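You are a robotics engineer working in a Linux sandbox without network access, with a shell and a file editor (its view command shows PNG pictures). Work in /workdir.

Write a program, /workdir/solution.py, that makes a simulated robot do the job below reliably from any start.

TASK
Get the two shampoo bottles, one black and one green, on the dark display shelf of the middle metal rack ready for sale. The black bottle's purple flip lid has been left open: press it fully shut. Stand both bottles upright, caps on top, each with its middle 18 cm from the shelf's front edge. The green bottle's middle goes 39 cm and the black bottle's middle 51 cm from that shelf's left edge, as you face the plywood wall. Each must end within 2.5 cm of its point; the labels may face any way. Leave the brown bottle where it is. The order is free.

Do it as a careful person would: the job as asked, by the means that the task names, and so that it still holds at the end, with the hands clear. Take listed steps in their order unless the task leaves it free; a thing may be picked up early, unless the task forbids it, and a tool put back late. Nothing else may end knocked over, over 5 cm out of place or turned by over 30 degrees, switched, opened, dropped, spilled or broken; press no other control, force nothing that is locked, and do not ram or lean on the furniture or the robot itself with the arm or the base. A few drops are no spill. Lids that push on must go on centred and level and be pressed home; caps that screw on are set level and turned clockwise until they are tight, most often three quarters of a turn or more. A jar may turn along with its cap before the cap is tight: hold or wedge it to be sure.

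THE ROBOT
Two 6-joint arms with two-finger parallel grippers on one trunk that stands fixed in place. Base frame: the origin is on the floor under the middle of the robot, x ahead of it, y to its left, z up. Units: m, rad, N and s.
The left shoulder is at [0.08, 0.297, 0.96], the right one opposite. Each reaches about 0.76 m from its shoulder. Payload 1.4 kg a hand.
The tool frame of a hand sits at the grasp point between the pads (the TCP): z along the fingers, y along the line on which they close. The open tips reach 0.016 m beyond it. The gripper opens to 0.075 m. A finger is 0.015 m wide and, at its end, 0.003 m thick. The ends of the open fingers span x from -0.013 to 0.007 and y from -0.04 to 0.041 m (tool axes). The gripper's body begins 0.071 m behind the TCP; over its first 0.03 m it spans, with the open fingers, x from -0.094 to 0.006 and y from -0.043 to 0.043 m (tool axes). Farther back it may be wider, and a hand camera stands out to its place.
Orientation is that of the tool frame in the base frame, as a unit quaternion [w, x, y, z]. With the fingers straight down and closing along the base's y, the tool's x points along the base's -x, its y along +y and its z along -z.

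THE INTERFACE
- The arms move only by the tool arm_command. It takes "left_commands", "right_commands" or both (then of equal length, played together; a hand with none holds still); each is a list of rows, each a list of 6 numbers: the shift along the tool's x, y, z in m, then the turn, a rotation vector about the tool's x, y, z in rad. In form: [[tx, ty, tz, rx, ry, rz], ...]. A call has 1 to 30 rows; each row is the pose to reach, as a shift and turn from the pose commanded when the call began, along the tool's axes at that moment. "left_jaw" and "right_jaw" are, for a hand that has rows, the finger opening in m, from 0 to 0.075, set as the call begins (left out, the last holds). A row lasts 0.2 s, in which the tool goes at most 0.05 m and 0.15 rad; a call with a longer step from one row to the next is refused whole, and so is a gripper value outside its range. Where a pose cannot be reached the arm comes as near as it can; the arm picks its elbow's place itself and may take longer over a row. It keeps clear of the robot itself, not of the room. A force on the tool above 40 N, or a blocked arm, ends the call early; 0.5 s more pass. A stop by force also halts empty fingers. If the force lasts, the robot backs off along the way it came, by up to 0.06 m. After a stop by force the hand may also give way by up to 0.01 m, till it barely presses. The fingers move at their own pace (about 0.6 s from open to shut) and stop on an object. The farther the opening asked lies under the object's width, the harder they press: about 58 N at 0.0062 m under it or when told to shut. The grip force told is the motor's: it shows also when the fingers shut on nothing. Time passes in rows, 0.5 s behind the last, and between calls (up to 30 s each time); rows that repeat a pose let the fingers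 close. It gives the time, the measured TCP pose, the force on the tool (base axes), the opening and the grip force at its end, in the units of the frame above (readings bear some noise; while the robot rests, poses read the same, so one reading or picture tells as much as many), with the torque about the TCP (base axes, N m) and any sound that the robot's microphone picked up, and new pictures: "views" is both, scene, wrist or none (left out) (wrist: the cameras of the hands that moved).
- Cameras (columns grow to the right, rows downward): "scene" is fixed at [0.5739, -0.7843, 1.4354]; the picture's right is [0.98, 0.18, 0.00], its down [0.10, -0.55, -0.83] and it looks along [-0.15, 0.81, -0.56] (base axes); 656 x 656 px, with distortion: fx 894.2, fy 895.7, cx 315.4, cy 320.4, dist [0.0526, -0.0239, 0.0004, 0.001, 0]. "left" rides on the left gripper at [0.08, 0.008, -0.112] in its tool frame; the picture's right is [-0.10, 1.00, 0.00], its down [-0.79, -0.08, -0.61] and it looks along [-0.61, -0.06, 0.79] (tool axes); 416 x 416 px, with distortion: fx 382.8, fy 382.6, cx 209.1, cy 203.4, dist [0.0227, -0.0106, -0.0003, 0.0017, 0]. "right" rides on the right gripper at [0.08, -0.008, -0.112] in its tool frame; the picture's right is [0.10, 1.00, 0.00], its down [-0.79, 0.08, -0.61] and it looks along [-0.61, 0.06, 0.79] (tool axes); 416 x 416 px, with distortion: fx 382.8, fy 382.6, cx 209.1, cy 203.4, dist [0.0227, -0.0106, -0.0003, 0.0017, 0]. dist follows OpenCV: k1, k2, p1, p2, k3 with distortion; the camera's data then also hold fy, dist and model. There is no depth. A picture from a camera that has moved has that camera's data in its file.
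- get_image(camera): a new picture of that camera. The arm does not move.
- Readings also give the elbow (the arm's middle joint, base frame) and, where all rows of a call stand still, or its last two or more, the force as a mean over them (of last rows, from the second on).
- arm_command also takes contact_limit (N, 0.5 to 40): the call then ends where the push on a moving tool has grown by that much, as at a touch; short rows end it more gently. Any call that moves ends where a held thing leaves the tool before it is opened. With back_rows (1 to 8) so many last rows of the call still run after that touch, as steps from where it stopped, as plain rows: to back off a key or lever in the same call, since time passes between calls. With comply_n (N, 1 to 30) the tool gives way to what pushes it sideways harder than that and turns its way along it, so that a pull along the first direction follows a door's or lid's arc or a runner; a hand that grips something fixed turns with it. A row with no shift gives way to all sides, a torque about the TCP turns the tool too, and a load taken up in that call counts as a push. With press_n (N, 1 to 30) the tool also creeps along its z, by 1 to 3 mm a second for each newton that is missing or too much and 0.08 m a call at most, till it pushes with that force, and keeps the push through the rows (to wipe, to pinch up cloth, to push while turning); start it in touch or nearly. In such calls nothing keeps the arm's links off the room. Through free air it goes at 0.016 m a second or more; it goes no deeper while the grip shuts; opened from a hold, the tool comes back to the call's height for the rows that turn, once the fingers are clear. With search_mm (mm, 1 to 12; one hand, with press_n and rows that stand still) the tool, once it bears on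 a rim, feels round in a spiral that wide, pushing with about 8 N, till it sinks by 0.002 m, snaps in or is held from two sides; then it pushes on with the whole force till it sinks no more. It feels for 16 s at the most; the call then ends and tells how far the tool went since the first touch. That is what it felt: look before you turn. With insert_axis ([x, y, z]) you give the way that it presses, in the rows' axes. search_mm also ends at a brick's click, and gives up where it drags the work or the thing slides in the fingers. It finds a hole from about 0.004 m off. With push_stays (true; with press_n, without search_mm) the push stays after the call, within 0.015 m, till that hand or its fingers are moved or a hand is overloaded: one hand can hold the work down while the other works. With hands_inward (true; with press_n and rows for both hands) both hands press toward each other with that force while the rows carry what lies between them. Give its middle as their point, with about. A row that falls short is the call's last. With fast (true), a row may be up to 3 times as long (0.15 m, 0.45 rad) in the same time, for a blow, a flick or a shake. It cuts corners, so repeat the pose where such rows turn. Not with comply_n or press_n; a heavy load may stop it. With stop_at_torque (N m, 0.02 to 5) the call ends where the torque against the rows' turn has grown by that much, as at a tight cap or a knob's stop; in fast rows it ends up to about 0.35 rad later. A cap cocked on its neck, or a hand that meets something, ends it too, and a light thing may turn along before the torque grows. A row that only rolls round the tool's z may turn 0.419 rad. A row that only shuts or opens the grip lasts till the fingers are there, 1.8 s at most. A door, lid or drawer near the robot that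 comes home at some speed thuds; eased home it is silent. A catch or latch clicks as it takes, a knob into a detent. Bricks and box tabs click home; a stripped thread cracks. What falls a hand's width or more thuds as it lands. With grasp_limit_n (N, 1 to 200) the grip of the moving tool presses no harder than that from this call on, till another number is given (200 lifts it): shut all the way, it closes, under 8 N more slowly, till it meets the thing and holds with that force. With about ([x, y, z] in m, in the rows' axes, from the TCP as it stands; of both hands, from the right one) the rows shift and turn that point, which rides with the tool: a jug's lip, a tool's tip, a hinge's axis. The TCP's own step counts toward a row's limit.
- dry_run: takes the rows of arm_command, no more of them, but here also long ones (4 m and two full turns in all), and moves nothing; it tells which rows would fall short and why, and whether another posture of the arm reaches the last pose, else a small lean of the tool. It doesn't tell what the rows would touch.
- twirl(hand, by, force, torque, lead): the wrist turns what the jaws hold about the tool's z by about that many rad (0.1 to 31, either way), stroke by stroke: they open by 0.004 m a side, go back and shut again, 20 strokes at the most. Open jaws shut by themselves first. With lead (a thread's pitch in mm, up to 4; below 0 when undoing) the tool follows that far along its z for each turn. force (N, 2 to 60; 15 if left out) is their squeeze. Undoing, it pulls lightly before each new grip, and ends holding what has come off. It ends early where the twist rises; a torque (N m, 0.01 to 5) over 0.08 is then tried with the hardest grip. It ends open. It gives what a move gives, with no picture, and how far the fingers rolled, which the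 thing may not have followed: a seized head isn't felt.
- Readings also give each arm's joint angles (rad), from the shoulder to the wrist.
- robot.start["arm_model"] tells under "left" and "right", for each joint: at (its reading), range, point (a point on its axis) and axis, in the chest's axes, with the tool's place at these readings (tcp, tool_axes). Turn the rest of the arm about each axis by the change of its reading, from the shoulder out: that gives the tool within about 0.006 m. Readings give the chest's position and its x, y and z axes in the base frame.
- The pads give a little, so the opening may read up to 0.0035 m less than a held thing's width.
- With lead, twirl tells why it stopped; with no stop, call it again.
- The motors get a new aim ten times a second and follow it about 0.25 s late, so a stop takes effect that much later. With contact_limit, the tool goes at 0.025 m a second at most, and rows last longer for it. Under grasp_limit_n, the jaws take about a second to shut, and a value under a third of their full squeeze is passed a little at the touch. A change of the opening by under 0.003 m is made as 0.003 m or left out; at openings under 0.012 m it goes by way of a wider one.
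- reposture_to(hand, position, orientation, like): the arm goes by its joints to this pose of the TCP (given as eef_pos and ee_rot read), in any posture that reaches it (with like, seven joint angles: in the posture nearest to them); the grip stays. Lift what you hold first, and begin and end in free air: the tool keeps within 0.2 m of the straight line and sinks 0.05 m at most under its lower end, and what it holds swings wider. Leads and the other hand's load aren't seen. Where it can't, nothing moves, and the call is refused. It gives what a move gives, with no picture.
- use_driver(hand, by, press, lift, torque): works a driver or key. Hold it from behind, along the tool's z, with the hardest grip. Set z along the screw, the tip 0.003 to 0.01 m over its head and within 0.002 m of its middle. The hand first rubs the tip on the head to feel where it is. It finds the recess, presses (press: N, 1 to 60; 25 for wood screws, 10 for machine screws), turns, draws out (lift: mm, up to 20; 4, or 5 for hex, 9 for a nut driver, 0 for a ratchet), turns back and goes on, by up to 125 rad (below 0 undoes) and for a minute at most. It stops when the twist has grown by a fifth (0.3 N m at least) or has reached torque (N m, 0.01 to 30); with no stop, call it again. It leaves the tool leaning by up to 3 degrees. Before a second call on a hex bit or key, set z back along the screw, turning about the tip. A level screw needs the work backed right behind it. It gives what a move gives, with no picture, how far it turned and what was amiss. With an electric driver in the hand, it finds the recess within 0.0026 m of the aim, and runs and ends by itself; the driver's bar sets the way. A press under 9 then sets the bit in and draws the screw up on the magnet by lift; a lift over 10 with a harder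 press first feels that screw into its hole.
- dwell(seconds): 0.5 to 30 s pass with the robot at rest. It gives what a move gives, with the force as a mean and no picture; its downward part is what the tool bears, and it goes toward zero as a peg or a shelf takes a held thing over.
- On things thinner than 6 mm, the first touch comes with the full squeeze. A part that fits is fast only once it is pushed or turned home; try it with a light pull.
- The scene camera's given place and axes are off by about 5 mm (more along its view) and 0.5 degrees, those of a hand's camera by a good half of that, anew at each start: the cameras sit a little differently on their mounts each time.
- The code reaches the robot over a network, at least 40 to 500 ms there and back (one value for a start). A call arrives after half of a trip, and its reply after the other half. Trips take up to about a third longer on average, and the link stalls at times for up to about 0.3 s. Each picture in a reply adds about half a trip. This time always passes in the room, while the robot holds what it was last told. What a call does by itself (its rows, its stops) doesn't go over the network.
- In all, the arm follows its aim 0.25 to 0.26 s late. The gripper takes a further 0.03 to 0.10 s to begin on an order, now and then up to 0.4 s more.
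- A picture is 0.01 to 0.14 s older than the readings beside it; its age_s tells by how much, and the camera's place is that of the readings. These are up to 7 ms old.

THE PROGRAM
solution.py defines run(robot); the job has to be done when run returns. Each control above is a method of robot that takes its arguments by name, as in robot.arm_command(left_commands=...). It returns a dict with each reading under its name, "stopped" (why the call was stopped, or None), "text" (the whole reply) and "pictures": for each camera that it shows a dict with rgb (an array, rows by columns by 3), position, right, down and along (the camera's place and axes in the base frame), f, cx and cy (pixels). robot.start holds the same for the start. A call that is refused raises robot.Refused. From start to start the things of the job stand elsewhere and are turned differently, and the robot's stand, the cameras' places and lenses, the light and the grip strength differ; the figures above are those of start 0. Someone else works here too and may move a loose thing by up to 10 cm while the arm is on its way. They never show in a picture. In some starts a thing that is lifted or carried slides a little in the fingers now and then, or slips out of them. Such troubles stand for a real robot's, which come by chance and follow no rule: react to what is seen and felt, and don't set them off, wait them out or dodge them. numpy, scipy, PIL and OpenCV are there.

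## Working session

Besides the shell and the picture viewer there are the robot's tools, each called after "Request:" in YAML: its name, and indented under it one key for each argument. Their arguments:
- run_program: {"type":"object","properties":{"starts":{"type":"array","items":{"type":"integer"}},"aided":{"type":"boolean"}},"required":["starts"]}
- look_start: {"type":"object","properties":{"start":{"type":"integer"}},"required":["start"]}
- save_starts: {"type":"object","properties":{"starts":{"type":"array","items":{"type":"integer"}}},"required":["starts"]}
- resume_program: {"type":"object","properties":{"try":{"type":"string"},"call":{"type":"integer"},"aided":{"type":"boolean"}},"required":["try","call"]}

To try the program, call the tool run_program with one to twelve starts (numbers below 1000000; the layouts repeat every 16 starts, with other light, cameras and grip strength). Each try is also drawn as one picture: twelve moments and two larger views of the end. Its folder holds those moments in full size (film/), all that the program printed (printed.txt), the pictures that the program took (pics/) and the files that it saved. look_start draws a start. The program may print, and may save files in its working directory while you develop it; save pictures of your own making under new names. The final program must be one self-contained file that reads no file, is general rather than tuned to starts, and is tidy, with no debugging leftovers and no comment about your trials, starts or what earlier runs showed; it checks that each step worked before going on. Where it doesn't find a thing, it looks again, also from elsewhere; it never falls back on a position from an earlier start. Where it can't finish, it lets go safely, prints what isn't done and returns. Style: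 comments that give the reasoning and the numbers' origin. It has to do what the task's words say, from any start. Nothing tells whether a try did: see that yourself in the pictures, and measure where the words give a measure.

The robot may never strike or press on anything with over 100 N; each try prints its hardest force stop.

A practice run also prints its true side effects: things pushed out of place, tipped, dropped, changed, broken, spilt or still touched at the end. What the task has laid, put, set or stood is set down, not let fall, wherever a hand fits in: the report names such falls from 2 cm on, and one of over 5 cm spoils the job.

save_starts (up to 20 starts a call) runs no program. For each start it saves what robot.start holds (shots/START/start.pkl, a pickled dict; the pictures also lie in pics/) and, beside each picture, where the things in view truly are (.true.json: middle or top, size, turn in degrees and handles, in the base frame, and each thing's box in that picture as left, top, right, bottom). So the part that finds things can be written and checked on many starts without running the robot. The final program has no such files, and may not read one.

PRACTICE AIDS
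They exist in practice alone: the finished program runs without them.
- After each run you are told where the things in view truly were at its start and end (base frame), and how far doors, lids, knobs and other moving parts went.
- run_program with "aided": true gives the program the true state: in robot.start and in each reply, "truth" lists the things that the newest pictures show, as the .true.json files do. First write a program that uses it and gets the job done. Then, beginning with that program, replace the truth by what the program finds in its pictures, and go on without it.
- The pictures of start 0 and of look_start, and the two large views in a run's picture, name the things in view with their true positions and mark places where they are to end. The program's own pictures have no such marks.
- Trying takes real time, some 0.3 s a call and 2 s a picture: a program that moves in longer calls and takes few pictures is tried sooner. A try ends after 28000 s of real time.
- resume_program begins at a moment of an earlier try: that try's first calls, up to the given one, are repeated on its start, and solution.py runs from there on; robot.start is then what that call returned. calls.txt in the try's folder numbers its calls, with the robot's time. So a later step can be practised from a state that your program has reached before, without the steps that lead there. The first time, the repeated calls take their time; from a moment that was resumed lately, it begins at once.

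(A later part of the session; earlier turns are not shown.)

```bash
cd /workdir; cat src/c_world.py
```

```text
# ---------------------------------------------------------------------------- the world

# The filter's unknowns and how far each may be off at first.
# An arm: six joint offsets, a shift and a turn of the tool, a shift of the shoulder, a twist that
# belongs to the present posture alone, and the camera's shift on its mount.
JOINT, TOOL, SHOULDER, LOCAL, MOUNT = slice(0, 6), slice(6, 12), slice(12, 15), slice(15, 21), slice(21, 24)
ARM_DOUBT = np.repeat([.02, .04, .008, .02, .008, .002, .006, .002], 3)
# The rack: x, y, z and heading, from about where a robot stands to work at it.
RACK_GUESS, RACK_DOUBT = np.array([0.40, -0.04, 0.60, 0]), np.array([.06, .08, .015, .03])
# A bottle: x, y, height over the shelf, two leans, heading and its lid's angle.
STANDING = np.array([.05, .05, 1e-4, 1e-4, 1e-4, .3, 1e-4])
PLACEMENT, LID_ANGLE = [0, 1, 5], 6
# A held bottle that has slid onto the shelf may be dragged aslant. The shifts and the degrees of
# swing that are tried for it, and the twist that is left to the fit.
GRIP_SEARCH = list(itertools.product((0, -.01, .01), (0, -20, -15, -10, -5, 5, 10, 15, 20)))
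GRIP_DOUBT = np.array([.004, .001, .002, .01, .08, .01])
JUMP_DOUBT = np.array([.04, .04, .03])  # what someone else may do to x, y and heading
SIZES = {"left": 24, "right": 24, "rack": 4, **{name: 7 for name in BOTTLES},
         **{name + " jump": 3 for name in BOTTLES}}
AT = {name: np.arange(end - size, end) for (name, size), end in zip(SIZES.items(), np.cumsum(list(SIZES.values())))}
EDGE_NOISE = 3.0  # pixels; an edge's points err together, so each counts for little
GIRTH_DOUBT = 0.0007  # labels stand off a bottle by up to a millimetre, and gloss eats into its outline

# The rack's sharp edges against the plywood: points, the way to the plywood, the colour before it.
RACK_EDGES = [(np.linspace((SHELF_DEPTH, -.40, 0), (SHELF_DEPTH, .40, 0), 110), (1, 0, 0), "shelf")] + [
    (np.linspace((SHELF_DEPTH, POST_MIDDLE, .02), (SHELF_DEPTH, POST_MIDDLE, .45), 80) + (0, sign * POST_INNER, 0),
     (0, -sign, 0), "post") for sign in SIDES.values()]


def rack_pose(x):
    return frame(x[AT["rack"][:3]], rot(UP * x[AT["rack"][3]]))


def bottle_pose(x, name, part=BODY):
    own = x[AT[name]]
    own[PLACEMENT] += x[AT[name + " jump"]]
    pose = frame(own[:3] + UP * x[AT["rack"][2]], rot([*own[3:5], 0]) @ rot(UP * own[5]))
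    if part == LID:
        hinge, swing = BOTTLES[name].hinge, rot([-own[LID_ANGLE], 0, 0])
        pose = pose @ frame(hinge - swing @ hinge, swing)
    return pose


class World:
    """An iterated Kalman filter over the arms' errors and the places of the rack and the bottles."""

    def __init__(self, chains):
        self.chains = chains
        doubt = np.concatenate([ARM_DOUBT, ARM_DOUBT, RACK_DOUBT] + [STANDING] * 3 + [JUMP_DOUBT] * 3)
        self.x, self.cov = np.zeros(len(doubt)), np.diag(doubt ** 2)
        self.x[AT["rack"]] = RACK_GUESS
        self.last = {}         # where each hand took its last picture
        self.found = set()     # the bottles that have been seen at all
        self.known = set()     # those that no picture has missed since
        self.rack_points = [0]  # how much of each edge has been seen; the posts join in later
        self.held = None       # the hand, the bottle, and its pose in the tool frame
        self.cap_line = None   # the height at which its hand first saw its body end
        self.slid = False      # whether it has slid since

    def pose(self, name, part=BODY):
        return rack_pose(self.x) if name == "rack" else bottle_pose(self.x, name, part)

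    def doubt(self, name):
        return np.sqrt(np.diag(self.cov)[AT[name]])

    def reset(self, index, value, doubt):
        self.cov[index, :] = self.cov[:, index] = 0
        self.x[index], self.cov[index, index] = value, np.square(doubt)

    def loosen(self, index, doubt):
        self.cov[index, index] += np.square(doubt)

    # -- the arms

    def kinship(self, side, tool):
        """How much of the last picture's own twist still holds at this pose."""
        if side not in self.last:
            return 0.0
        way = twist_to(tool, self.last[side])
        return 0.95 * np.exp(-np.linalg.norm(way[:3]) / 0.2 - np.linalg.norm(way[3:]) / 0.8)

    def true_tool(self, side, tool, q, x=None):
        """Where a tool that reads so truly is, and its twist for each of the arm's unknowns."""
        chain, own = self.chains[side], (self.x if x is None else x)[AT[side]]
        bent, jacobian, _ = chain.forward(q + own[JOINT])
        effect = np.zeros((6, len(own)))
        effect[:, TOOL], effect[:3, SHOULDER] = np.kron(np.eye(2), tool[:3, :3]), np.eye(3)
        effect[:, LOCAL] = np.eye(6) * (self.kinship(side, tool) if x is None else 1)
        pose = twisted(twisted(tool, twist_to(bent, chain.forward(q)[0])), effect @ own)
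        effect[:, JOINT] = jacobian
        return pose, effect

    def camera(self, picture, x):
        """The camera's true pose, and its twist about its own centre for each of the arm's unknowns."""
        tool, effect = self.true_tool(picture.side, picture.tool, picture.q, x)
        camera = tool @ shifted(picture.mount, x[AT[picture.side][MOUNT]])
        effect[:3] += np.cross(effect[3:].T, camera[:3, 3] - tool[:3, 3]).T
        effect[:3, MOUNT] = tool[:3, :3]
        return camera, effect

    # -- fitting a picture

    def expected_edges(self, picture, x, names):
        """For each part of each thing: the points of its outline that should show, and their normals."""
        camera = self.camera(picture, x)[0]
        outlines = {(name, part): picture.outline(camera, bottle_pose(x, name, part), points)
                    for name in names for part, points in enumerate(BOTTLES[name].parts)}
        distance = {name: np.linalg.norm((bottle_pose(x, name) - camera)[:2, 3]) for name in names}
        distance["rack"] = np.inf
        for part, (points, way, _) in enumerate(RACK_EDGES[:len(self.rack_points)]):
            outlines["rack", part] = None, points, picture.normals(camera, place(rack_pose(x), points), np.array(way))
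        edges = {}
        for (name, part), (_, points, normals) in outlines.items():
            pixels = picture.project(camera, place(self.part_pose(x, name, part), points))
            keep = ((pixels > 4) & (pixels < len(picture.hidden) - 5)).all(1)
            for (other, piece), (polygon, _, _) in outlines.items():
                if other != "rack" and distance[other] < distance[name]:
                    keep &= ~inside(polygon, pixels, 4)
                elif other == name != "rack" and piece != part and piece != BODY:
                    keep &= ~inside(polygon, pixels, 1.5)
            if keep.any():
                edges[name, part] = points[keep], normals[keep], pixels[keep]
        return edges

    @staticmethod
    def part_pose(x, name, part):
        return rack_pose(x) if name == "rack" else bottle_pose(x, name, part)

    def linearise(self, picture, x, edges):
        """How far each model point lies beyond its edge, in pixels, and how the unknowns change that."""
        camera, effect = self.camera(picture, x)
        result = {}
        for (name, part), (points, normals, found) in edges.items():
            pose = self.part_pose(x, name, part)
            points = place(pose, points)
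            rays = points - camera[:3, 3]
            seen = rays @ camera[:3, :3]
            push = np.c_[normals, -np.sum(normals * seen[:, :2], 1) / seen[:, 2]] @ camera[:3, :3].T
            push *= picture.data["f"] / seen[:, 2:]
            rows = np.zeros((len(points), len(x)))
            rows[:, AT[picture.side]] = -np.c_[push, np.cross(rays, push)] @ effect
            turn = np.cross(points - self.part_pose(x, name, BODY)[:3, 3], push)
            if name == "rack":
                rows[:, AT[name]] = np.c_[push, turn[:, 2]]
            else:
                rows[:, AT[name][:6]] = np.c_[push, turn]
                rows[:, AT[name + " jump"]] = rows[:, AT[name][PLACEMENT]]
                rows[:, AT["rack"][2]] = push[:, 2]
                if part == LID:
                    rows[:, AT[name][LID_ANGLE]] = -np.cross(points - place(pose, BOTTLES[name].hinge), push) @ pose[:3, 0]
            result[name, part] = np.sum((picture.project(camera, points) - found) * normals, 1), rows
        return result

    def fit(self, picture, x, names):
        """Draws the model onto the picture's edges, looking ever less far for them. Gives the
        unknowns, their covariance and for each part (points that lie on an edge, points that should)."""
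        prior = np.linalg.inv(self.cov)
        steady = self.cov.copy()
        for name in BOTTLES:
            steady[AT[name + " jump"], AT[name + " jump"]] = 0
        reach = {key: 8 + 3 * np.sqrt(np.median(np.sum(rows @ steady * rows, 1)))
                 for key, (_, rows) in self.linearise(picture, x, self.expected_edges(picture, x, names)).items()}
        information, support = prior, {}
        for share in (1, 1, 0.6, 0.35, 0.2, 0.1, 0):
            edges, scale, support = {}, {}, {}
            for (name, part), (points, normals, pixels) in self.expected_edges(picture, x, names).items():
                colours = (RACK_EDGES[part][2], "wood") if name == "rack" else (BOTTLES[name].colours[part], None)
                # From near by, a millimetre is several pixels.
                near = 2 if name == "rack" else max(2, 0.6 / np.linalg.norm(place(bottle_pose(x, name), points.mean(0)) - picture.data["position"]))
                far = int(max(2 + near, share * min(reach.get((name, part), 20), 90 if name == "rack" else 30)))
                found, out = picture.find_edges(pixels, normals, *colours, far)
                support[name, part] = np.array([np.sum(found & (np.abs(out) < near)), picture.shows(pixels).sum()])
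                if found.any():
                    edges[name, part] = points[found], normals[found], (pixels + normals * out[:, None])[found]
                    scale[name, part] = far / 2
            for _ in range(3):
                information, pull = prior.copy(), prior @ (x - self.x)
                for key, (miss, rows) in self.linearise(picture, x, edges).items():
                    weight = 1 / (1 + (miss / scale[key]) ** 2) ** 2 / max(EDGE_NOISE, scale[key]) ** 2
                    information += rows.T @ (weight[:, None] * rows)
                    pull += rows.T @ (weight * miss)
                    if key[0] != "rack":
                        # What the whole outline shares is put down to its girth, as far as that is in doubt.
                        girth = GIRTH_DOUBT * np.linalg.norm(rows[0, AT[key[0]][:3]])
                        shared, total = weight @ rows, weight.sum() + girth ** -2
                        information -= np.outer(shared, shared) / total
                        pull -= shared * (weight @ miss) / total
                x = x - np.linalg.solve(information, pull)
        return x, np.linalg.inv(information), support

    def search(self, picture, x, name):
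        """The place on the shelf at which an upright bottle best explains the colours, or None."""
        bottle, camera = BOTTLES[name], self.camera(picture, x)[0]
        grid = np.stack(np.meshgrid(np.arange(-.04, SHELF_DEPTH + .04, .007), np.arange(-.47, .47, .007), 0), -1)
        feet = place(rack_pose(x), grid.reshape(-1, 3))
        bearing = np.arctan2(camera[1, 3] - feet[:, 1], camera[0, 3] - feet[:, 0])
        facing = np.arctan2(np.sin(bearing) * bottle.half[1], np.cos(bearing) * bottle.half[0])
        score = np.zeros(len(feet))
        for part, levels in enumerate((7, 2)[:len(bottle.parts)]):
            low, high = bottle.rings[part][[0, -1], 2]
            colour = cv2.GaussianBlur(picture.colours[bottle.colours[part]], (0, 0), 2)
            # Three points of each ring face the camera and should have the colour; two lie beside it.
            for height, (angle, size) in itertools.product(low + (np.arange(levels) + .5) / levels * (high - low),
                                                           ((0, 1), (.8, 1), (-.8, 1), (1.57, 1.5), (-1.57, 1.5))):
                points = feet + np.c_[Bottle.rim(facing + angle) * bottle.half * size, np.full(len(feet), height)]
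                pixels = picture.project(camera, points)
                value = sample(colour, pixels[None])[0]
                score += picture.shows(pixels) * (1 + part) * (value - 0.3 if size == 1 else -value)
        return feet[score.argmax(), :2] if score.max() > 5 else None

    def cover(self, picture, name, options):
        """For each set of unknowns: how much more of their own colours than of others a bottle's parts cover."""
        bottle, scores = BOTTLES[name], []
        maps = [picture.colours[colour] for colour in bottle.colours]
        maps[BODY] = maps[BODY] - 0.8 * maps[CAP]
        gains = np.array([cv2.pyrDown((each - 0.45) * (1 - picture.hidden)) for each in maps] + [np.zeros_like(cv2.pyrDown(maps[0]))])
        camera = self.camera(picture, options[0])[0]
        for x in options:
            parts = np.full(gains.shape[1:], len(maps), np.uint8)
            for part, points in enumerate(bottle.parts):
                pixels = picture.project(camera, place(bottle_pose(x, name, part), points)) / 2
                cv2.fillConvexPoly(parts, cv2.convexHull((pixels * 8).astype(np.int32)), part, shift=3)
            scores.append(np.take_along_axis(gains, parts[None], 0).sum())
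        return np.array(scores)

    def search_lid(self, picture, x):
        options = np.tile(x, (34, 1))
        options[:, AT["black"][LID_ANGLE]] = np.arange(0, 170, 5) * DEG
        return options[self.cover(picture, "black", options).argmax()]

    def follow_slide(self, picture):
        """Finds how far a held bottle has slid, from its own hand's picture: the line between its body
        and its cap moves by 4 pixels for each millimetre."""
        hand, name, grip = self.held
        bottle, heights = BOTTLES[name], np.arange(0.13, 0.2, 0.0005)
        near = bottle.half[0] * np.sign((np.linalg.inv(grip) @ picture.mount)[0, 3])
        strip = np.stack(np.broadcast_arrays(near, np.linspace(-.009, .009, 10)[:, None], heights), -1)
        body, cap = (picture.colours[colour] for colour in bottle.colours[:LID])
        # Glints and shadows have neither colour, and count only a little against the body.
        votes = sample(body - 2 * cap - 0.15, picture.project(picture.mount, place(grip, strip))).mean(0)
        line = heights[np.cumsum(votes).argmax()]
        self.cap_line = self.cap_line or line
        self.slid |= abs(line - self.cap_line) > 0.004
        self.held = hand, name, shifted(grip, grip[:3, 2] * (line - self.cap_line))

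    def search_grip(self, picture):
        """The grip that best explains the other hand's picture, to within what the fit can follow."""
        hand, name, grip = self.held
        grips = [frame(0, rot([0, swing * DEG, 0])) @ shifted(grip, grip[:3, 0] * shift) for shift, swing in GRIP_SEARCH]
        options = np.tile(self.x, (len(grips), 1))
        options[:, AT[name][:6]] = [self.figures(hand.pose @ each) for each in grips]
        scores = self.cover(picture, name, options)
        # Some changes hardly show in the outline, so each has to earn its place.
        best = np.argmax(scores - 0.02 * np.abs(scores.max()) * (np.abs(GRIP_SEARCH) @ (100, 0.1)))

        def merit(grip):
            self.attach(grip)
            fitting, shown = self.tally(self.fit(picture, self.x, self.known | {name})[2], name)
            return fitting - 0.5 * shown

        # Colours alone mislead where the bottle is partly hidden; its edges have to agree.
        return grips[best] if best and merit(grips[best]) > max(5, merit(grip)) + 8 else grip

    def follow_grip(self, picture):
        """Puts the held bottle where its hand is. Says whether the picture's fit is to correct that."""
        hand, name, _ = self.held
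        if hand.side == picture.side:
            self.follow_slide(picture)
        elif self.slid:
            self.attach(self.search_grip(picture))
            return True
        self.attach(self.held[2])
        seen_from = self.true_tool(picture.side, picture.tool, picture.q)[0]
        picture.hide(place(np.linalg.inv(seen_from) @ self.pose(name), np.vstack(BOTTLES[name].parts)))
        return False

    def search_posts(self, pictures):
        """Slides the rack along the wall till the plywood just fills the space between its rear
        posts. Only then are the posts' edges fitted, since the front posts' look the same."""
        along = np.arange(-.8, .8, .005)
        wall = place(self.pose("rack"), np.stack(np.broadcast_arrays(SHELF_DEPTH, along, np.arange(.03, .3, .02)[:, None]), -1))
        wood, count = 0, 2
        for picture in pictures:
            pixels = picture.project(self.camera(picture, self.x)[0], wall)
            wood += np.sum(picture.shows(pixels) * sample(picture.colours["wood"] - picture.colours["post"], pixels), 0)
            count += np.sum(picture.shows(pixels), 0)
        away = np.abs(along - along[:, None])
        score = (2.0 * (away < POST_INNER) - (away < POST_INNER + POST_WIDTH)) @ (wood / count)
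        self.reset(AT["rack"][[1]], self.x[AT["rack"][1]] + along[score.argmax()], 0.015)
        self.rack_points = [self.rack_points[0], 0, 0]

    def search_heading(self, picture, start, name, names):
        """Fits a bottle that was found anew from all round, and keeps the best heading in start."""
        turn, scores = AT[name + " jump"][[2]], {}
        for degrees in range(-180, 180, 30) if self.x[AT[name][LID_ANGLE]] > 0.2 else range(-90, 90, 30):
            self.reset(turn, degrees * DEG, 0.12)
            start[turn] = degrees * DEG
            scores[degrees] = self.tally(self.fit(picture, start, names)[2], name)
        # Seen from afar many headings fit about as well; another one has to be clearly better.
        best = max(scores, key=lambda degrees: scores[degrees][0] - 0.5 * scores[degrees][1] - 12 * (degrees != 0))
        self.reset(turn, best * DEG, 0.12)
        start[turn] = best * DEG

    @staticmethod
    def tally(support, name):
        return sum((count for (thing, _), count in support.items() if thing == name), np.zeros(2))

    def figures(self, pose):
        """A bottle's first six unknowns at this pose."""
        lean = np.cross(UP, pose[:3, 2])
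        lean /= np.sinc(np.arccos(min(1, pose[2, 2])) / np.pi)
        return [*(pose[:3, 3] - UP * self.x[AT["rack"][2]]), *lean[:2], heading_of(rot(-lean) @ pose[:3, :3])]

    def attach(self, grip):
        """Puts the held bottle at a pose in its hand, as doubtful as the hand and the grip are."""
        hand, name, _ = self.held
        tool, effect = self.true_tool(hand.side, hand.reading, hand.q)
        own, arm = AT[name][:6], AT[hand.side]
        self.reset(own, self.figures(tool @ grip), 0)
        self.reset(AT[name + " jump"], 0, 1e-4)
        # The bottle's twist about its foot for a twist about the TCP.
        about = np.eye(6) + np.kron([[0, 1], [0, 0]], np.cross(np.eye(3), (tool @ grip - tool)[:3, 3]).T)
        self.cov[own, :] = about @ effect @ self.cov[arm, :]
        self.cov[:, own] = self.cov[:, arm] @ (about @ effect).T
        slack = about @ np.kron(np.eye(2), (tool @ grip)[:3, :3]) * GRIP_DOUBT
        self.cov[np.ix_(own, own)] += slack @ slack.T

    def hold(self, hand, name, grip):
        self.held, self.cap_line, self.slid = (hand, name, grip), None, False

    def release(self):
        """Takes the held bottle to stand where its foot is."""
        (hand, name, grip), self.held = self.held, None
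        x, y, _, _, _, heading = self.figures(hand.pose @ grip)
        self.reset(AT[name][:6], (x, y, 0, 0, 0, heading), STANDING[:6] / 6)

    def see(self, picture):
        """Takes a picture in. Gives the bottles that it shows for sure."""
        local, keep = AT[picture.side][LOCAL], self.kinship(picture.side, picture.tool)
        self.x[local] *= keep
        self.cov[local, :] *= keep
        self.cov[:, local] *= keep
        self.loosen(local, ARM_DOUBT[LOCAL] * np.sqrt(1 - keep ** 2))
        self.last[picture.side] = picture.tool
        held = self.held and self.held[1]
        names = self.known | {held} if held and self.follow_grip(picture) else self.known - {held}

        def sure(name, least=25):
            fitting, shown = self.tally(support, name)
            return fitting >= max(least, 0.55 * shown)

        # First each bottle is followed from where it stood; one that isn't there is searched for.
        x, cov, support = self.fit(picture, self.x, names)
        missed = {name for name in names if self.tally(support, name)[1] >= max(70, 3 * self.tally(support, name)[0])}
        start, fresh = x.copy(), set()
        for name in BOTTLES:
            own, jump = AT[name], AT[name + " jump"]
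            if name != held and (not sure(name) or np.linalg.norm(x[jump[:2]]) > 0.015):
                start[own], start[jump] = self.x[own], 0
                spot = self.search(picture, x, name)
                if spot is not None:
                    if name not in self.found:
                        self.reset(own[PLACEMENT], [*spot, 0], STANDING[PLACEMENT] / 10)
                        start[own] = self.x[own]
                    start[jump[:2]] = spot - start[own[:2]]
                    fresh.add(name)
        names |= fresh
        for name in fresh:
            if name not in self.known or np.linalg.norm(start[AT[name + " jump"][:2]]) > 0.015:
                self.search_heading(picture, start, name, names)
        unsure_lid = "black" in names and self.doubt("black")[LID_ANGLE] > 0.4
        if unsure_lid:
            start = self.search_lid(picture, start)
        if fresh or unsure_lid:
            x, cov, support = self.fit(picture, start, names)
        seen = {name for name in names if sure(name, 40 if name in fresh else 25)}
        if any(self.tally(support, name)[0] for name in names - seen):
            start = x.copy()
            for name in names - seen:
                start[AT[name]], start[AT[name + " jump"]] = self.x[AT[name]], self.x[AT[name + " jump"]]
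            x, cov, support = self.fit(picture, start, seen)
        self.x, self.cov, self.support = x, (cov + cov.T) / 2, support

        # A jump too small to be told from none is taken as none, which ties the pictures together.
        self.jumps = {}
        for name in sorted(BOTTLES, key=self.jump_size):
            jump, own = AT[name + " jump"], AT[name][PLACEMENT]
            self.jumps[name] = self.jump_size(name)
            if name not in seen or (name in self.known and self.jump_size(name) < 16):
                gain = self.cov[:, jump] @ np.linalg.inv(self.cov[np.ix_(jump, jump)])
                self.x, self.cov = self.x - gain @ self.x[jump], self.cov - gain @ self.cov[jump]
            else:
                self.x[own] += self.x[jump]
                self.cov[own] += self.cov[jump]
                self.cov[:, own] += self.cov[:, jump]
            self.reset(jump, 0, JUMP_DOUBT)
        self.found |= seen
        self.known = (self.known - missed) | seen
        self.rack_points = [count + support.get(("rack", part), [0])[0] for part, count in enumerate(self.rack_points)]
        if held in seen:
            self.held = self.held[0], held, np.linalg.inv(self.held[0].pose) @ self.pose(held)
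        return seen

    def jump_size(self, name):
        """The square of a bottle's jump in standard deviations."""
        jump = AT[name + " jump"]
        return self.x[jump] @ np.linalg.solve(self.cov[np.ix_(jump, jump)], self.x[jump])
```

```bash
cd /workdir; cat src/d_hands.py src/e_plans.py
```

```text
# ---------------------------------------------------------------------------- the hands

WIDE = 0.075                    # the fingers' full opening
TIP = np.array([.002, 0, .016])  # the end of the shut fingers, in the tool frame
STIFFNESS = np.array([80, 80, 80, 10, 10, 10.0])  # N m/rad, from how far each joint gives under a push
FRICTION = np.array([4, 13, 8, 9, 5, 6]) * 1e-3  # rad by which each joint trails its aim
FAST, SLOW, CREEP = 0.025, 0.008, 0.003  # m for each row of 0.2 s


def between(first, second, step):
    """Poses on the straight way, the second one last. A turn of 4 rad counts as 1 m."""
    way = twist_to(second, first)
    count = max(1, int(np.ceil(max(np.linalg.norm(way[:3]), np.linalg.norm(way[3:]) / 4) / step)))
    return [twisted(first, way * (k + 1) / count) for k in range(count)]


class Hand:
    """One arm: what it was told, what it reads, and how to bring it to a true pose."""

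    def __init__(self, robot, world, side):
        self.robot, self.world, self.side, self.chain = robot, world, side, world.chains[side]
        self.gain = white_balance(robot.start["pictures"][side]["rgb"])
        self.read(robot.start)
        self.aim, self.picture = self.reading, None
        self.load = 0.0  # the weight that the arm is to bear

    def read(self, reply):
        self.reply, self.reading = reply, read_pose(reply, self.side)
        self.q = np.array(reply[self.side + "_joint angles"])[Chain.JOINTS]
        self.opening = reply[self.side + "_finger_gap"]

    @property
    def pose(self):
        return self.world.true_tool(self.side, self.reading, self.q)[0]

    @property
    def angles(self):
        """The joint angles at which the arm's model gives the reading."""
        return self.chain.inverse(self.reading, self.q, strict=False)

    def solve(self, goal, q=None):
        """The reading and the joint angles at which the tool truly has this pose, or None twice."""
        reading = goal
        for _ in range(3):
            q = self.chain.inverse(reading, q, strict=False)
            reading = twisted(reading, twist_to(goal, self.world.true_tool(self.side, reading, q)[0]))
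        q = self.chain.inverse(reading, q)
        return (None, None) if q is None else (reading, q)

    def toward(self, goal):
        """The goal or, if that is out of reach, the last pose on the straight way to it that isn't."""
        way = between(self.pose, goal, 0.004)[::-1]
        return next((pose for pose in way if self.solve(pose, self.q)[0] is not None), self.pose)

    def send(self, aims, opening=None, **options):
        """Plays aims as rows, 30 to a call. The options' pictures are taken after the last."""
        for first in range(0, len(aims), 30):
            part, back = aims[first:first + 30], np.linalg.inv(self.aim)
            call = {self.side + "_commands": [[*map(float, place(back, aim[:3, 3])), *map(float, rotvec((back @ aim)[:3, :3]))]
                                              for aim in part], **options}
            if opening is not None:
                call[self.side + "_jaw"] = float(opening)
            if first + 30 < len(aims):
                call.pop("views", None)
            try:
                self.read(self.robot.arm_command(**call))
            except self.robot.Refused as refusal:
                raise Setback(f"the {self.side} arm refused a move: {refusal}") from refusal
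            self.aim = part[-1]
            if self.reply["stopped"]:
                self.aim = self.reading
                raise Setback(f"the {self.side} arm was stopped: {self.reply['stopped']}")

    def rows_through(self, goals, step, friction=FRICTION):
        """Aims that take the tool through true poses. Each joint's aim leads by what its friction
        costs in the way it is turning, and by what the load bends it."""
        aims, reading, q, turning = [self.aim], self.reading, self.angles, 0
        for goal in goals:
            start, reading = reading, self.solve(goal, q)[0]
            if reading is None:
                raise Setback(f"the {self.side} hand cannot reach {goal[:3, 3].round(2)}")
            for pose in between(start, reading, step):
                last, q = q, self.chain.inverse(pose, q, strict=False)
                turning = np.clip(turning + (q - last) / 0.004, -1, 1)
                lead = self.chain.forward(q)[1] @ (friction * turning) + self.give(q, UP * self.load)
                aims += between(aims[-1], twisted(pose, lead), min(0.035, 2 * step))
        return aims[1:]

    def give(self, q, force, point=(0, 0, 0)):
        """By what twist the aim has to lead for the soft joints to push with this force at a point of the tool."""
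        pose, jacobian, _ = self.chain.forward(q)
        torques = jacobian.T @ np.r_[force, np.cross(pose[:3, :3] @ point, force)]
        return twist_to(self.chain.forward(q + torques / STIFFNESS)[0], pose)

    def go(self, *goals, step=FAST, opening=None):
        self.send(self.rows_through(goals, step), opening)

    def trim(self, goal):
        """Brings the tool to within 3 mm of a goal that it is near. A joint that sticks is urged
        harder the next time, one that overshoots less."""
        friction = 0.7 * FRICTION
        for _ in range(4):
            miss, wanted = twist_to(goal, self.pose), self.solve(goal, self.q)[1]
            if wanted is None or np.linalg.norm(miss[:3]) < 0.003 and np.linalg.norm(miss[3:]) < 0.02:
                break
            way = np.sign(wanted - self.angles)
            self.send(self.rows_through([goal], SLOW, friction))
            friction = np.clip(friction + way * (wanted - self.angles), 0, 2 * FRICTION)

    def weigh(self, goal):
        """Learns the load from how far under its goal the hand has come to rest."""
        self.load = np.clip(self.load + 0.5 * (goal - self.pose)[2, 3] / self.give(self.q, UP)[2], 2, 6)

    def look(self, *goals, step=FAST, opening=None):
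        """Goes through the goals, lets the arm's swing die down and takes a picture into the world."""
        aims = self.rows_through(goals, step)
        self.send(aims + [(aims or [self.aim])[-1]] * 3, opening, views="wrist")
        first, self.picture = self.picture is None, Picture(self.reply, self.side, self.gain)
        if first:
            self.world.reset(AT[self.side][MOUNT], *self.picture.mount_shift(ARM_DOUBT[MOUNT]))
        if self.world.held and self.world.held[0] is not self:
            holder = self.world.held[0]
            self.picture.hide(place(np.linalg.inv(self.pose) @ holder.pose, hand_points(holder.opening)))
        return self.world.see(self.picture)

    def set_fingers(self, opening, **options):
        self.send([self.aim] * 3, opening, **options)


# ---------------------------------------------------------------------------- keeping clear

def box_points(low, high, step):
    """Points on a box's faces, at most a step apart."""
    grid = np.stack(np.meshgrid(*(np.linspace(a, b, 2 + int((b - a) / step)) for a, b in zip(low, high))), -1).reshape(-1, 3)
    return grid[((grid == low) | (grid == high)).any(1)]


# The hand in its tool frame, from its data and from pictures. A finger is a wedge: for each
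# level z, how far it reaches along -x and how thick it is. Then body, motors and camera.
FINGER_POINTS = np.unique(np.vstack([box_points((reach, 0, z), (.007, thickness, z), .012) for z, reach, thickness in (
    (.016, -.007, .0035), (.003, -.016, .0055), (-.010, -.028, .008), (-.026, -.047, .0145),
    (-.040, -.080, .020), (-.055, -.094, .022))]), axis=0)
HAND_POINTS = np.vstack([box_points((-.094, -.043, -.101), (.006, .043, -.071), .018),
                         box_points((-.075, -.032, -.25), (-.011, .032, -.11), .05),
                         box_points((-.13, -.032, -.23), (-.08, .032, -.165), .05),
                         box_points((.03, -.018, -.125), (.09, .018, -.10), .02)])
ROOM = 0.03  # a gap that is wide enough, whatever the arm's error


def hand_points(opening):
    finger = FINGER_POINTS + (0, opening / 2, 0)
    return np.vstack([finger, finger * (1, -1, 1), HAND_POINTS])


def gaps(poses, points, boxes):
    """For each pose the least distance from its points to boxes (pose, low, high, radius of the
    upright edges). Below 0 they are inside one."""
    points, least = np.vstack([place(pose, points) for pose in poses]), np.inf
    for pose, low, high, radius in boxes:
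        local = (points - pose[:3, 3]) @ pose[:3, :3]
        out = np.maximum(low - local, local - high)
        flat = out[:, :2] + radius
        side = np.hypot(*np.maximum(flat, 0).T) + np.minimum(flat.max(1), 0) - radius
        least = np.minimum(least, np.hypot(np.maximum(side, 0), np.maximum(out[:, 2], 0))
                           + np.minimum(np.maximum(side, out[:, 2]), 0))
    return least.reshape(len(poses), -1).min(1)


def along(corners, step=0.015):
    return corners[:1] + [pose for ends in zip(corners, corners[1:]) for pose in between(*ends, step)]


def pinch(corners, points, boxes):
    """By how much a way is narrower than ROOM or, near a tight end, than that end. It is
    infinite where the way all but touches something."""
    poses = along(corners)
    gap, far = gaps(poses, points, boxes), 0.003 * np.arange(len(poses))
    if gap.min() < min(0.004, gap[0] - 0.002):
        return np.inf
    return max(0, np.max(np.min([np.full(len(gap), ROOM), gap[0] + far, gap[-1] + far[::-1]], 0) - gap) - 0.002)


def raised(pose, height):
    return shifted(pose, UP * max(0, height - pose[2, 3]))


class Planner:
    """Finds grips and ways that the arms reach and that keep clear of everything."""
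    # The heights of the TCP over a bottle's foot: on the body or, where the fingers' thick
    # roots would meet a neighbour, higher up on the cap.
    GRIP_HEIGHTS = (0.168, 0.186, 0.198)
    CARRY_HEIGHT = 0.014  # low, so that a bottle that slips out lands on its foot
    RUN_IN = 0.09         # this far from its grip the fingers are clear of the bottle

    def __init__(self, world, hands):
        self.world, self.hands = world, hands

    def rack(self):
        """The wall, the posts, and the neighbouring racks with whatever stands in them."""
        pose, inner = self.world.pose("rack"), POST_INNER - 0.005
        boxes = [(pose, (SHELF_DEPTH - .005, -1, -1), (1, 1, 1), 0)]
        for front, rear, side in ((-.01, .05, inner), (SHELF_DEPTH - .05, 1, inner), (0, 1, SHELF_WIDTH / 2)):
            boxes += [(pose, (front, side, -1), (rear, 1, 1), 0), (pose, (front, -1, -1), (rear, -side, 1), 0)]
        return boxes

    def furniture(self, hand):
        """The rack, the robot's own table, and the other hand."""
        return self.rack() + [(np.eye(4), (-1, -1, 0), (.16, 1, .92), 0),
                              (self.other(hand).pose, (-.14, -.07, -.26), (.09, .07, .02), 0)]

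    def other(self, hand):
        return next(each for each in self.hands.values() if each is not hand)

    def bottles(self, but=None):
        return [(self.world.pose(name, part), points.min(0), points.max(0), 0.016)
                for name in self.world.found - {but} for part, points in enumerate(BOTTLES[name].parts)]

    def reaches(self, hand, poses, bend=0.87):
        """Whether the arm gets to all poses with travel to spare, its forearm clear of the posts.
        An elbow bent by 0.87 rad leaves 25 mm of reach, for the aim's lead and for new pictures."""
        q, links = None, []
        for pose in poses:
            q = hand.solve(pose, q)[1]
            if q is None or np.min(np.abs(q[:, None] - hand.chain.range)) < 0.06 or q[2] < bend:
                return False
            joints = hand.chain.forward(q)[2]
            links += [*np.linspace(joints[2], joints[3], 6), joints[4]]
        return gaps([np.eye(4)], links, self.rack())[0] > 0.06

    def way(self, hand, goal, opening):
        """The corners of the empty hand's way to the goal, as straight as there is room for, or None."""
        start, points = hand.pose, hand_points(opening)
        boxes = self.furniture(hand) + self.bottles()
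        ways = [[start, goal]] + [[start, shifted(raised(start, height), (-back, 0, 0)), raised(goal, height), goal]
                                  for back in (0, 0.05) for height in (0.88, 0.93, 0.98)]
        # Near a front post the hand has to line up outside the rack.
        outer, inner = sorted((start, goal), key=lambda pose: pose[0, 3])
        ways += [[start, frame((outer[0, 3] + 0.03, share * inner[1, 3], 0.96), inner[:3, :3]), goal] for share in (1, 0.8)]
        for narrow, way in sorted(((pinch(way, points, boxes), way) for way in ways), key=lambda option: option[0]):
            if narrow < np.inf and self.reaches(hand, along(way, 0.08)[1:], 0.5):
                return way[1:]
        return None

    def run_in(self, hand, tool, bend=0.7):
        """The roomiest way into a grip, which is also one out of it: the room, the opening, the way back."""
        boxes, level = self.furniture(hand) + self.bottles(), np.cross(UP, tool[:3, 1])
        level *= -np.sign(level @ tool[:3, 2])
        options = []
        for opening, slope in itertools.product((WIDE, 0.06, 0.052, 0.046), (40, 65, 90, 10)):
            back = self.RUN_IN * (level * np.cos(slope * DEG) + UP * np.sin(slope * DEG))
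            room = gaps(along([shifted(tool, back), tool]), hand_points(opening), boxes).min()
            options.append((min(room, 0.011), opening, back))
            if room >= 0.011 and self.reaches(hand, [shifted(tool, back)], bend):
                return options[-1]
        return next((option for option in sorted(options, key=lambda option: -option[0])
                     if self.reaches(hand, [shifted(tool, option[2])], bend)), (-1, *options[0][1:]))

    def burden(self, hand, name, grip):
        """The points of a bottle and the hand on it, in the bottle's frame, and what they have to keep clear of."""
        points = np.vstack([BOTTLES[name].parts[BODY][::2], place(grip, hand_points(2 * BOTTLES[name].half[1]))])
        return points, self.furniture(hand) + self.bottles(but=name)

    def carry(self, hand, name, grip, spot):
        """The best way on which to carry a bottle, held at the tool pose grip of its own frame, to a spot:
        the bottle's poses at its corners, or None. The bottle may turn on its way."""
        now, rack = self.world.pose(name), self.world.pose("rack")
        height = UP * (rack[2, 3] + self.CARRY_HEIGHT)
        start, heading = upright(now[:3, 3] * (1, 1, 0) + height, heading_of(now)), heading_of(now)
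        spot = spot * (1, 1, 0) + height
        points, boxes = self.burden(hand, name, grip)
        detours = sorted((place(rack, (x, y, self.CARRY_HEIGHT)) for x in np.arange(.04, .3, .05) for y in np.arange(-.3, .33, .05)),
                         key=lambda via: np.linalg.norm(via - start[:3, 3]) + np.linalg.norm(via - spot))[:24]
        best = np.inf, None
        for turn in np.array([0, 15, -15, 30, -30, 45, -45, 60, -60]) * DEG:
            end = upright(spot, heading + turn)
            tight = max(0, 0.015 - gaps([end], points, boxes)[0])  # the fingers have to open there
            if tight > min(best[0], 0.01) or not self.reaches(hand, [end @ grip]):
                continue
            for way in [[start, end]] + [[start, upright(via, heading + turn / 2), end] for via in detours]:
                narrow = tight + pinch(way, points, boxes)
                if narrow < best[0] - 0.002 and self.reaches(hand, [pose @ grip for pose in along(way, 0.08)]):
                    best = narrow, way
                if best[0] < 0.002:
                    return best[1]
        return best[1]

    def move(self, name, spot, failed=()):
        """The hand, the grip, the opening and the run-in with which a bottle gets to a spot, or None."""
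        bottle, options = self.world.pose(name), []
        for (side, hand), turn, pitch, height in itertools.product(self.hands.items(), (0, np.pi), (50, 42, 57, 30, 15), self.GRIP_HEIGHTS):
            grip = hand_pose((0, 0, height), pitch * DEG, turn)
            if self.reaches(hand, [bottle @ grip]):
                room, opening, back = self.run_in(hand, bottle @ grip)
                # Room counts most; then the nearer arm, the low grip, and a pitch that reaches far.
                # One failure may be chance; after more, something else is tried.
                cost = (-1000 * room - 5 * SIDES[side] * (bottle[1, 3] + spot[1]) + 50 * height + abs(pitch - 50) / 20)
                cost += sum(0.3 * (each is hand) + 0.5 * np.allclose(tried, grip) for each, tried in failed[1:])
                if room > 0.001:
                    options.append((cost, hand, grip, opening, back))
        for _, hand, grip, opening, back in sorted(options, key=lambda option: option[0]):
            if self.carry(hand, name, grip, spot):
                return hand, grip, opening, back
        return None
```

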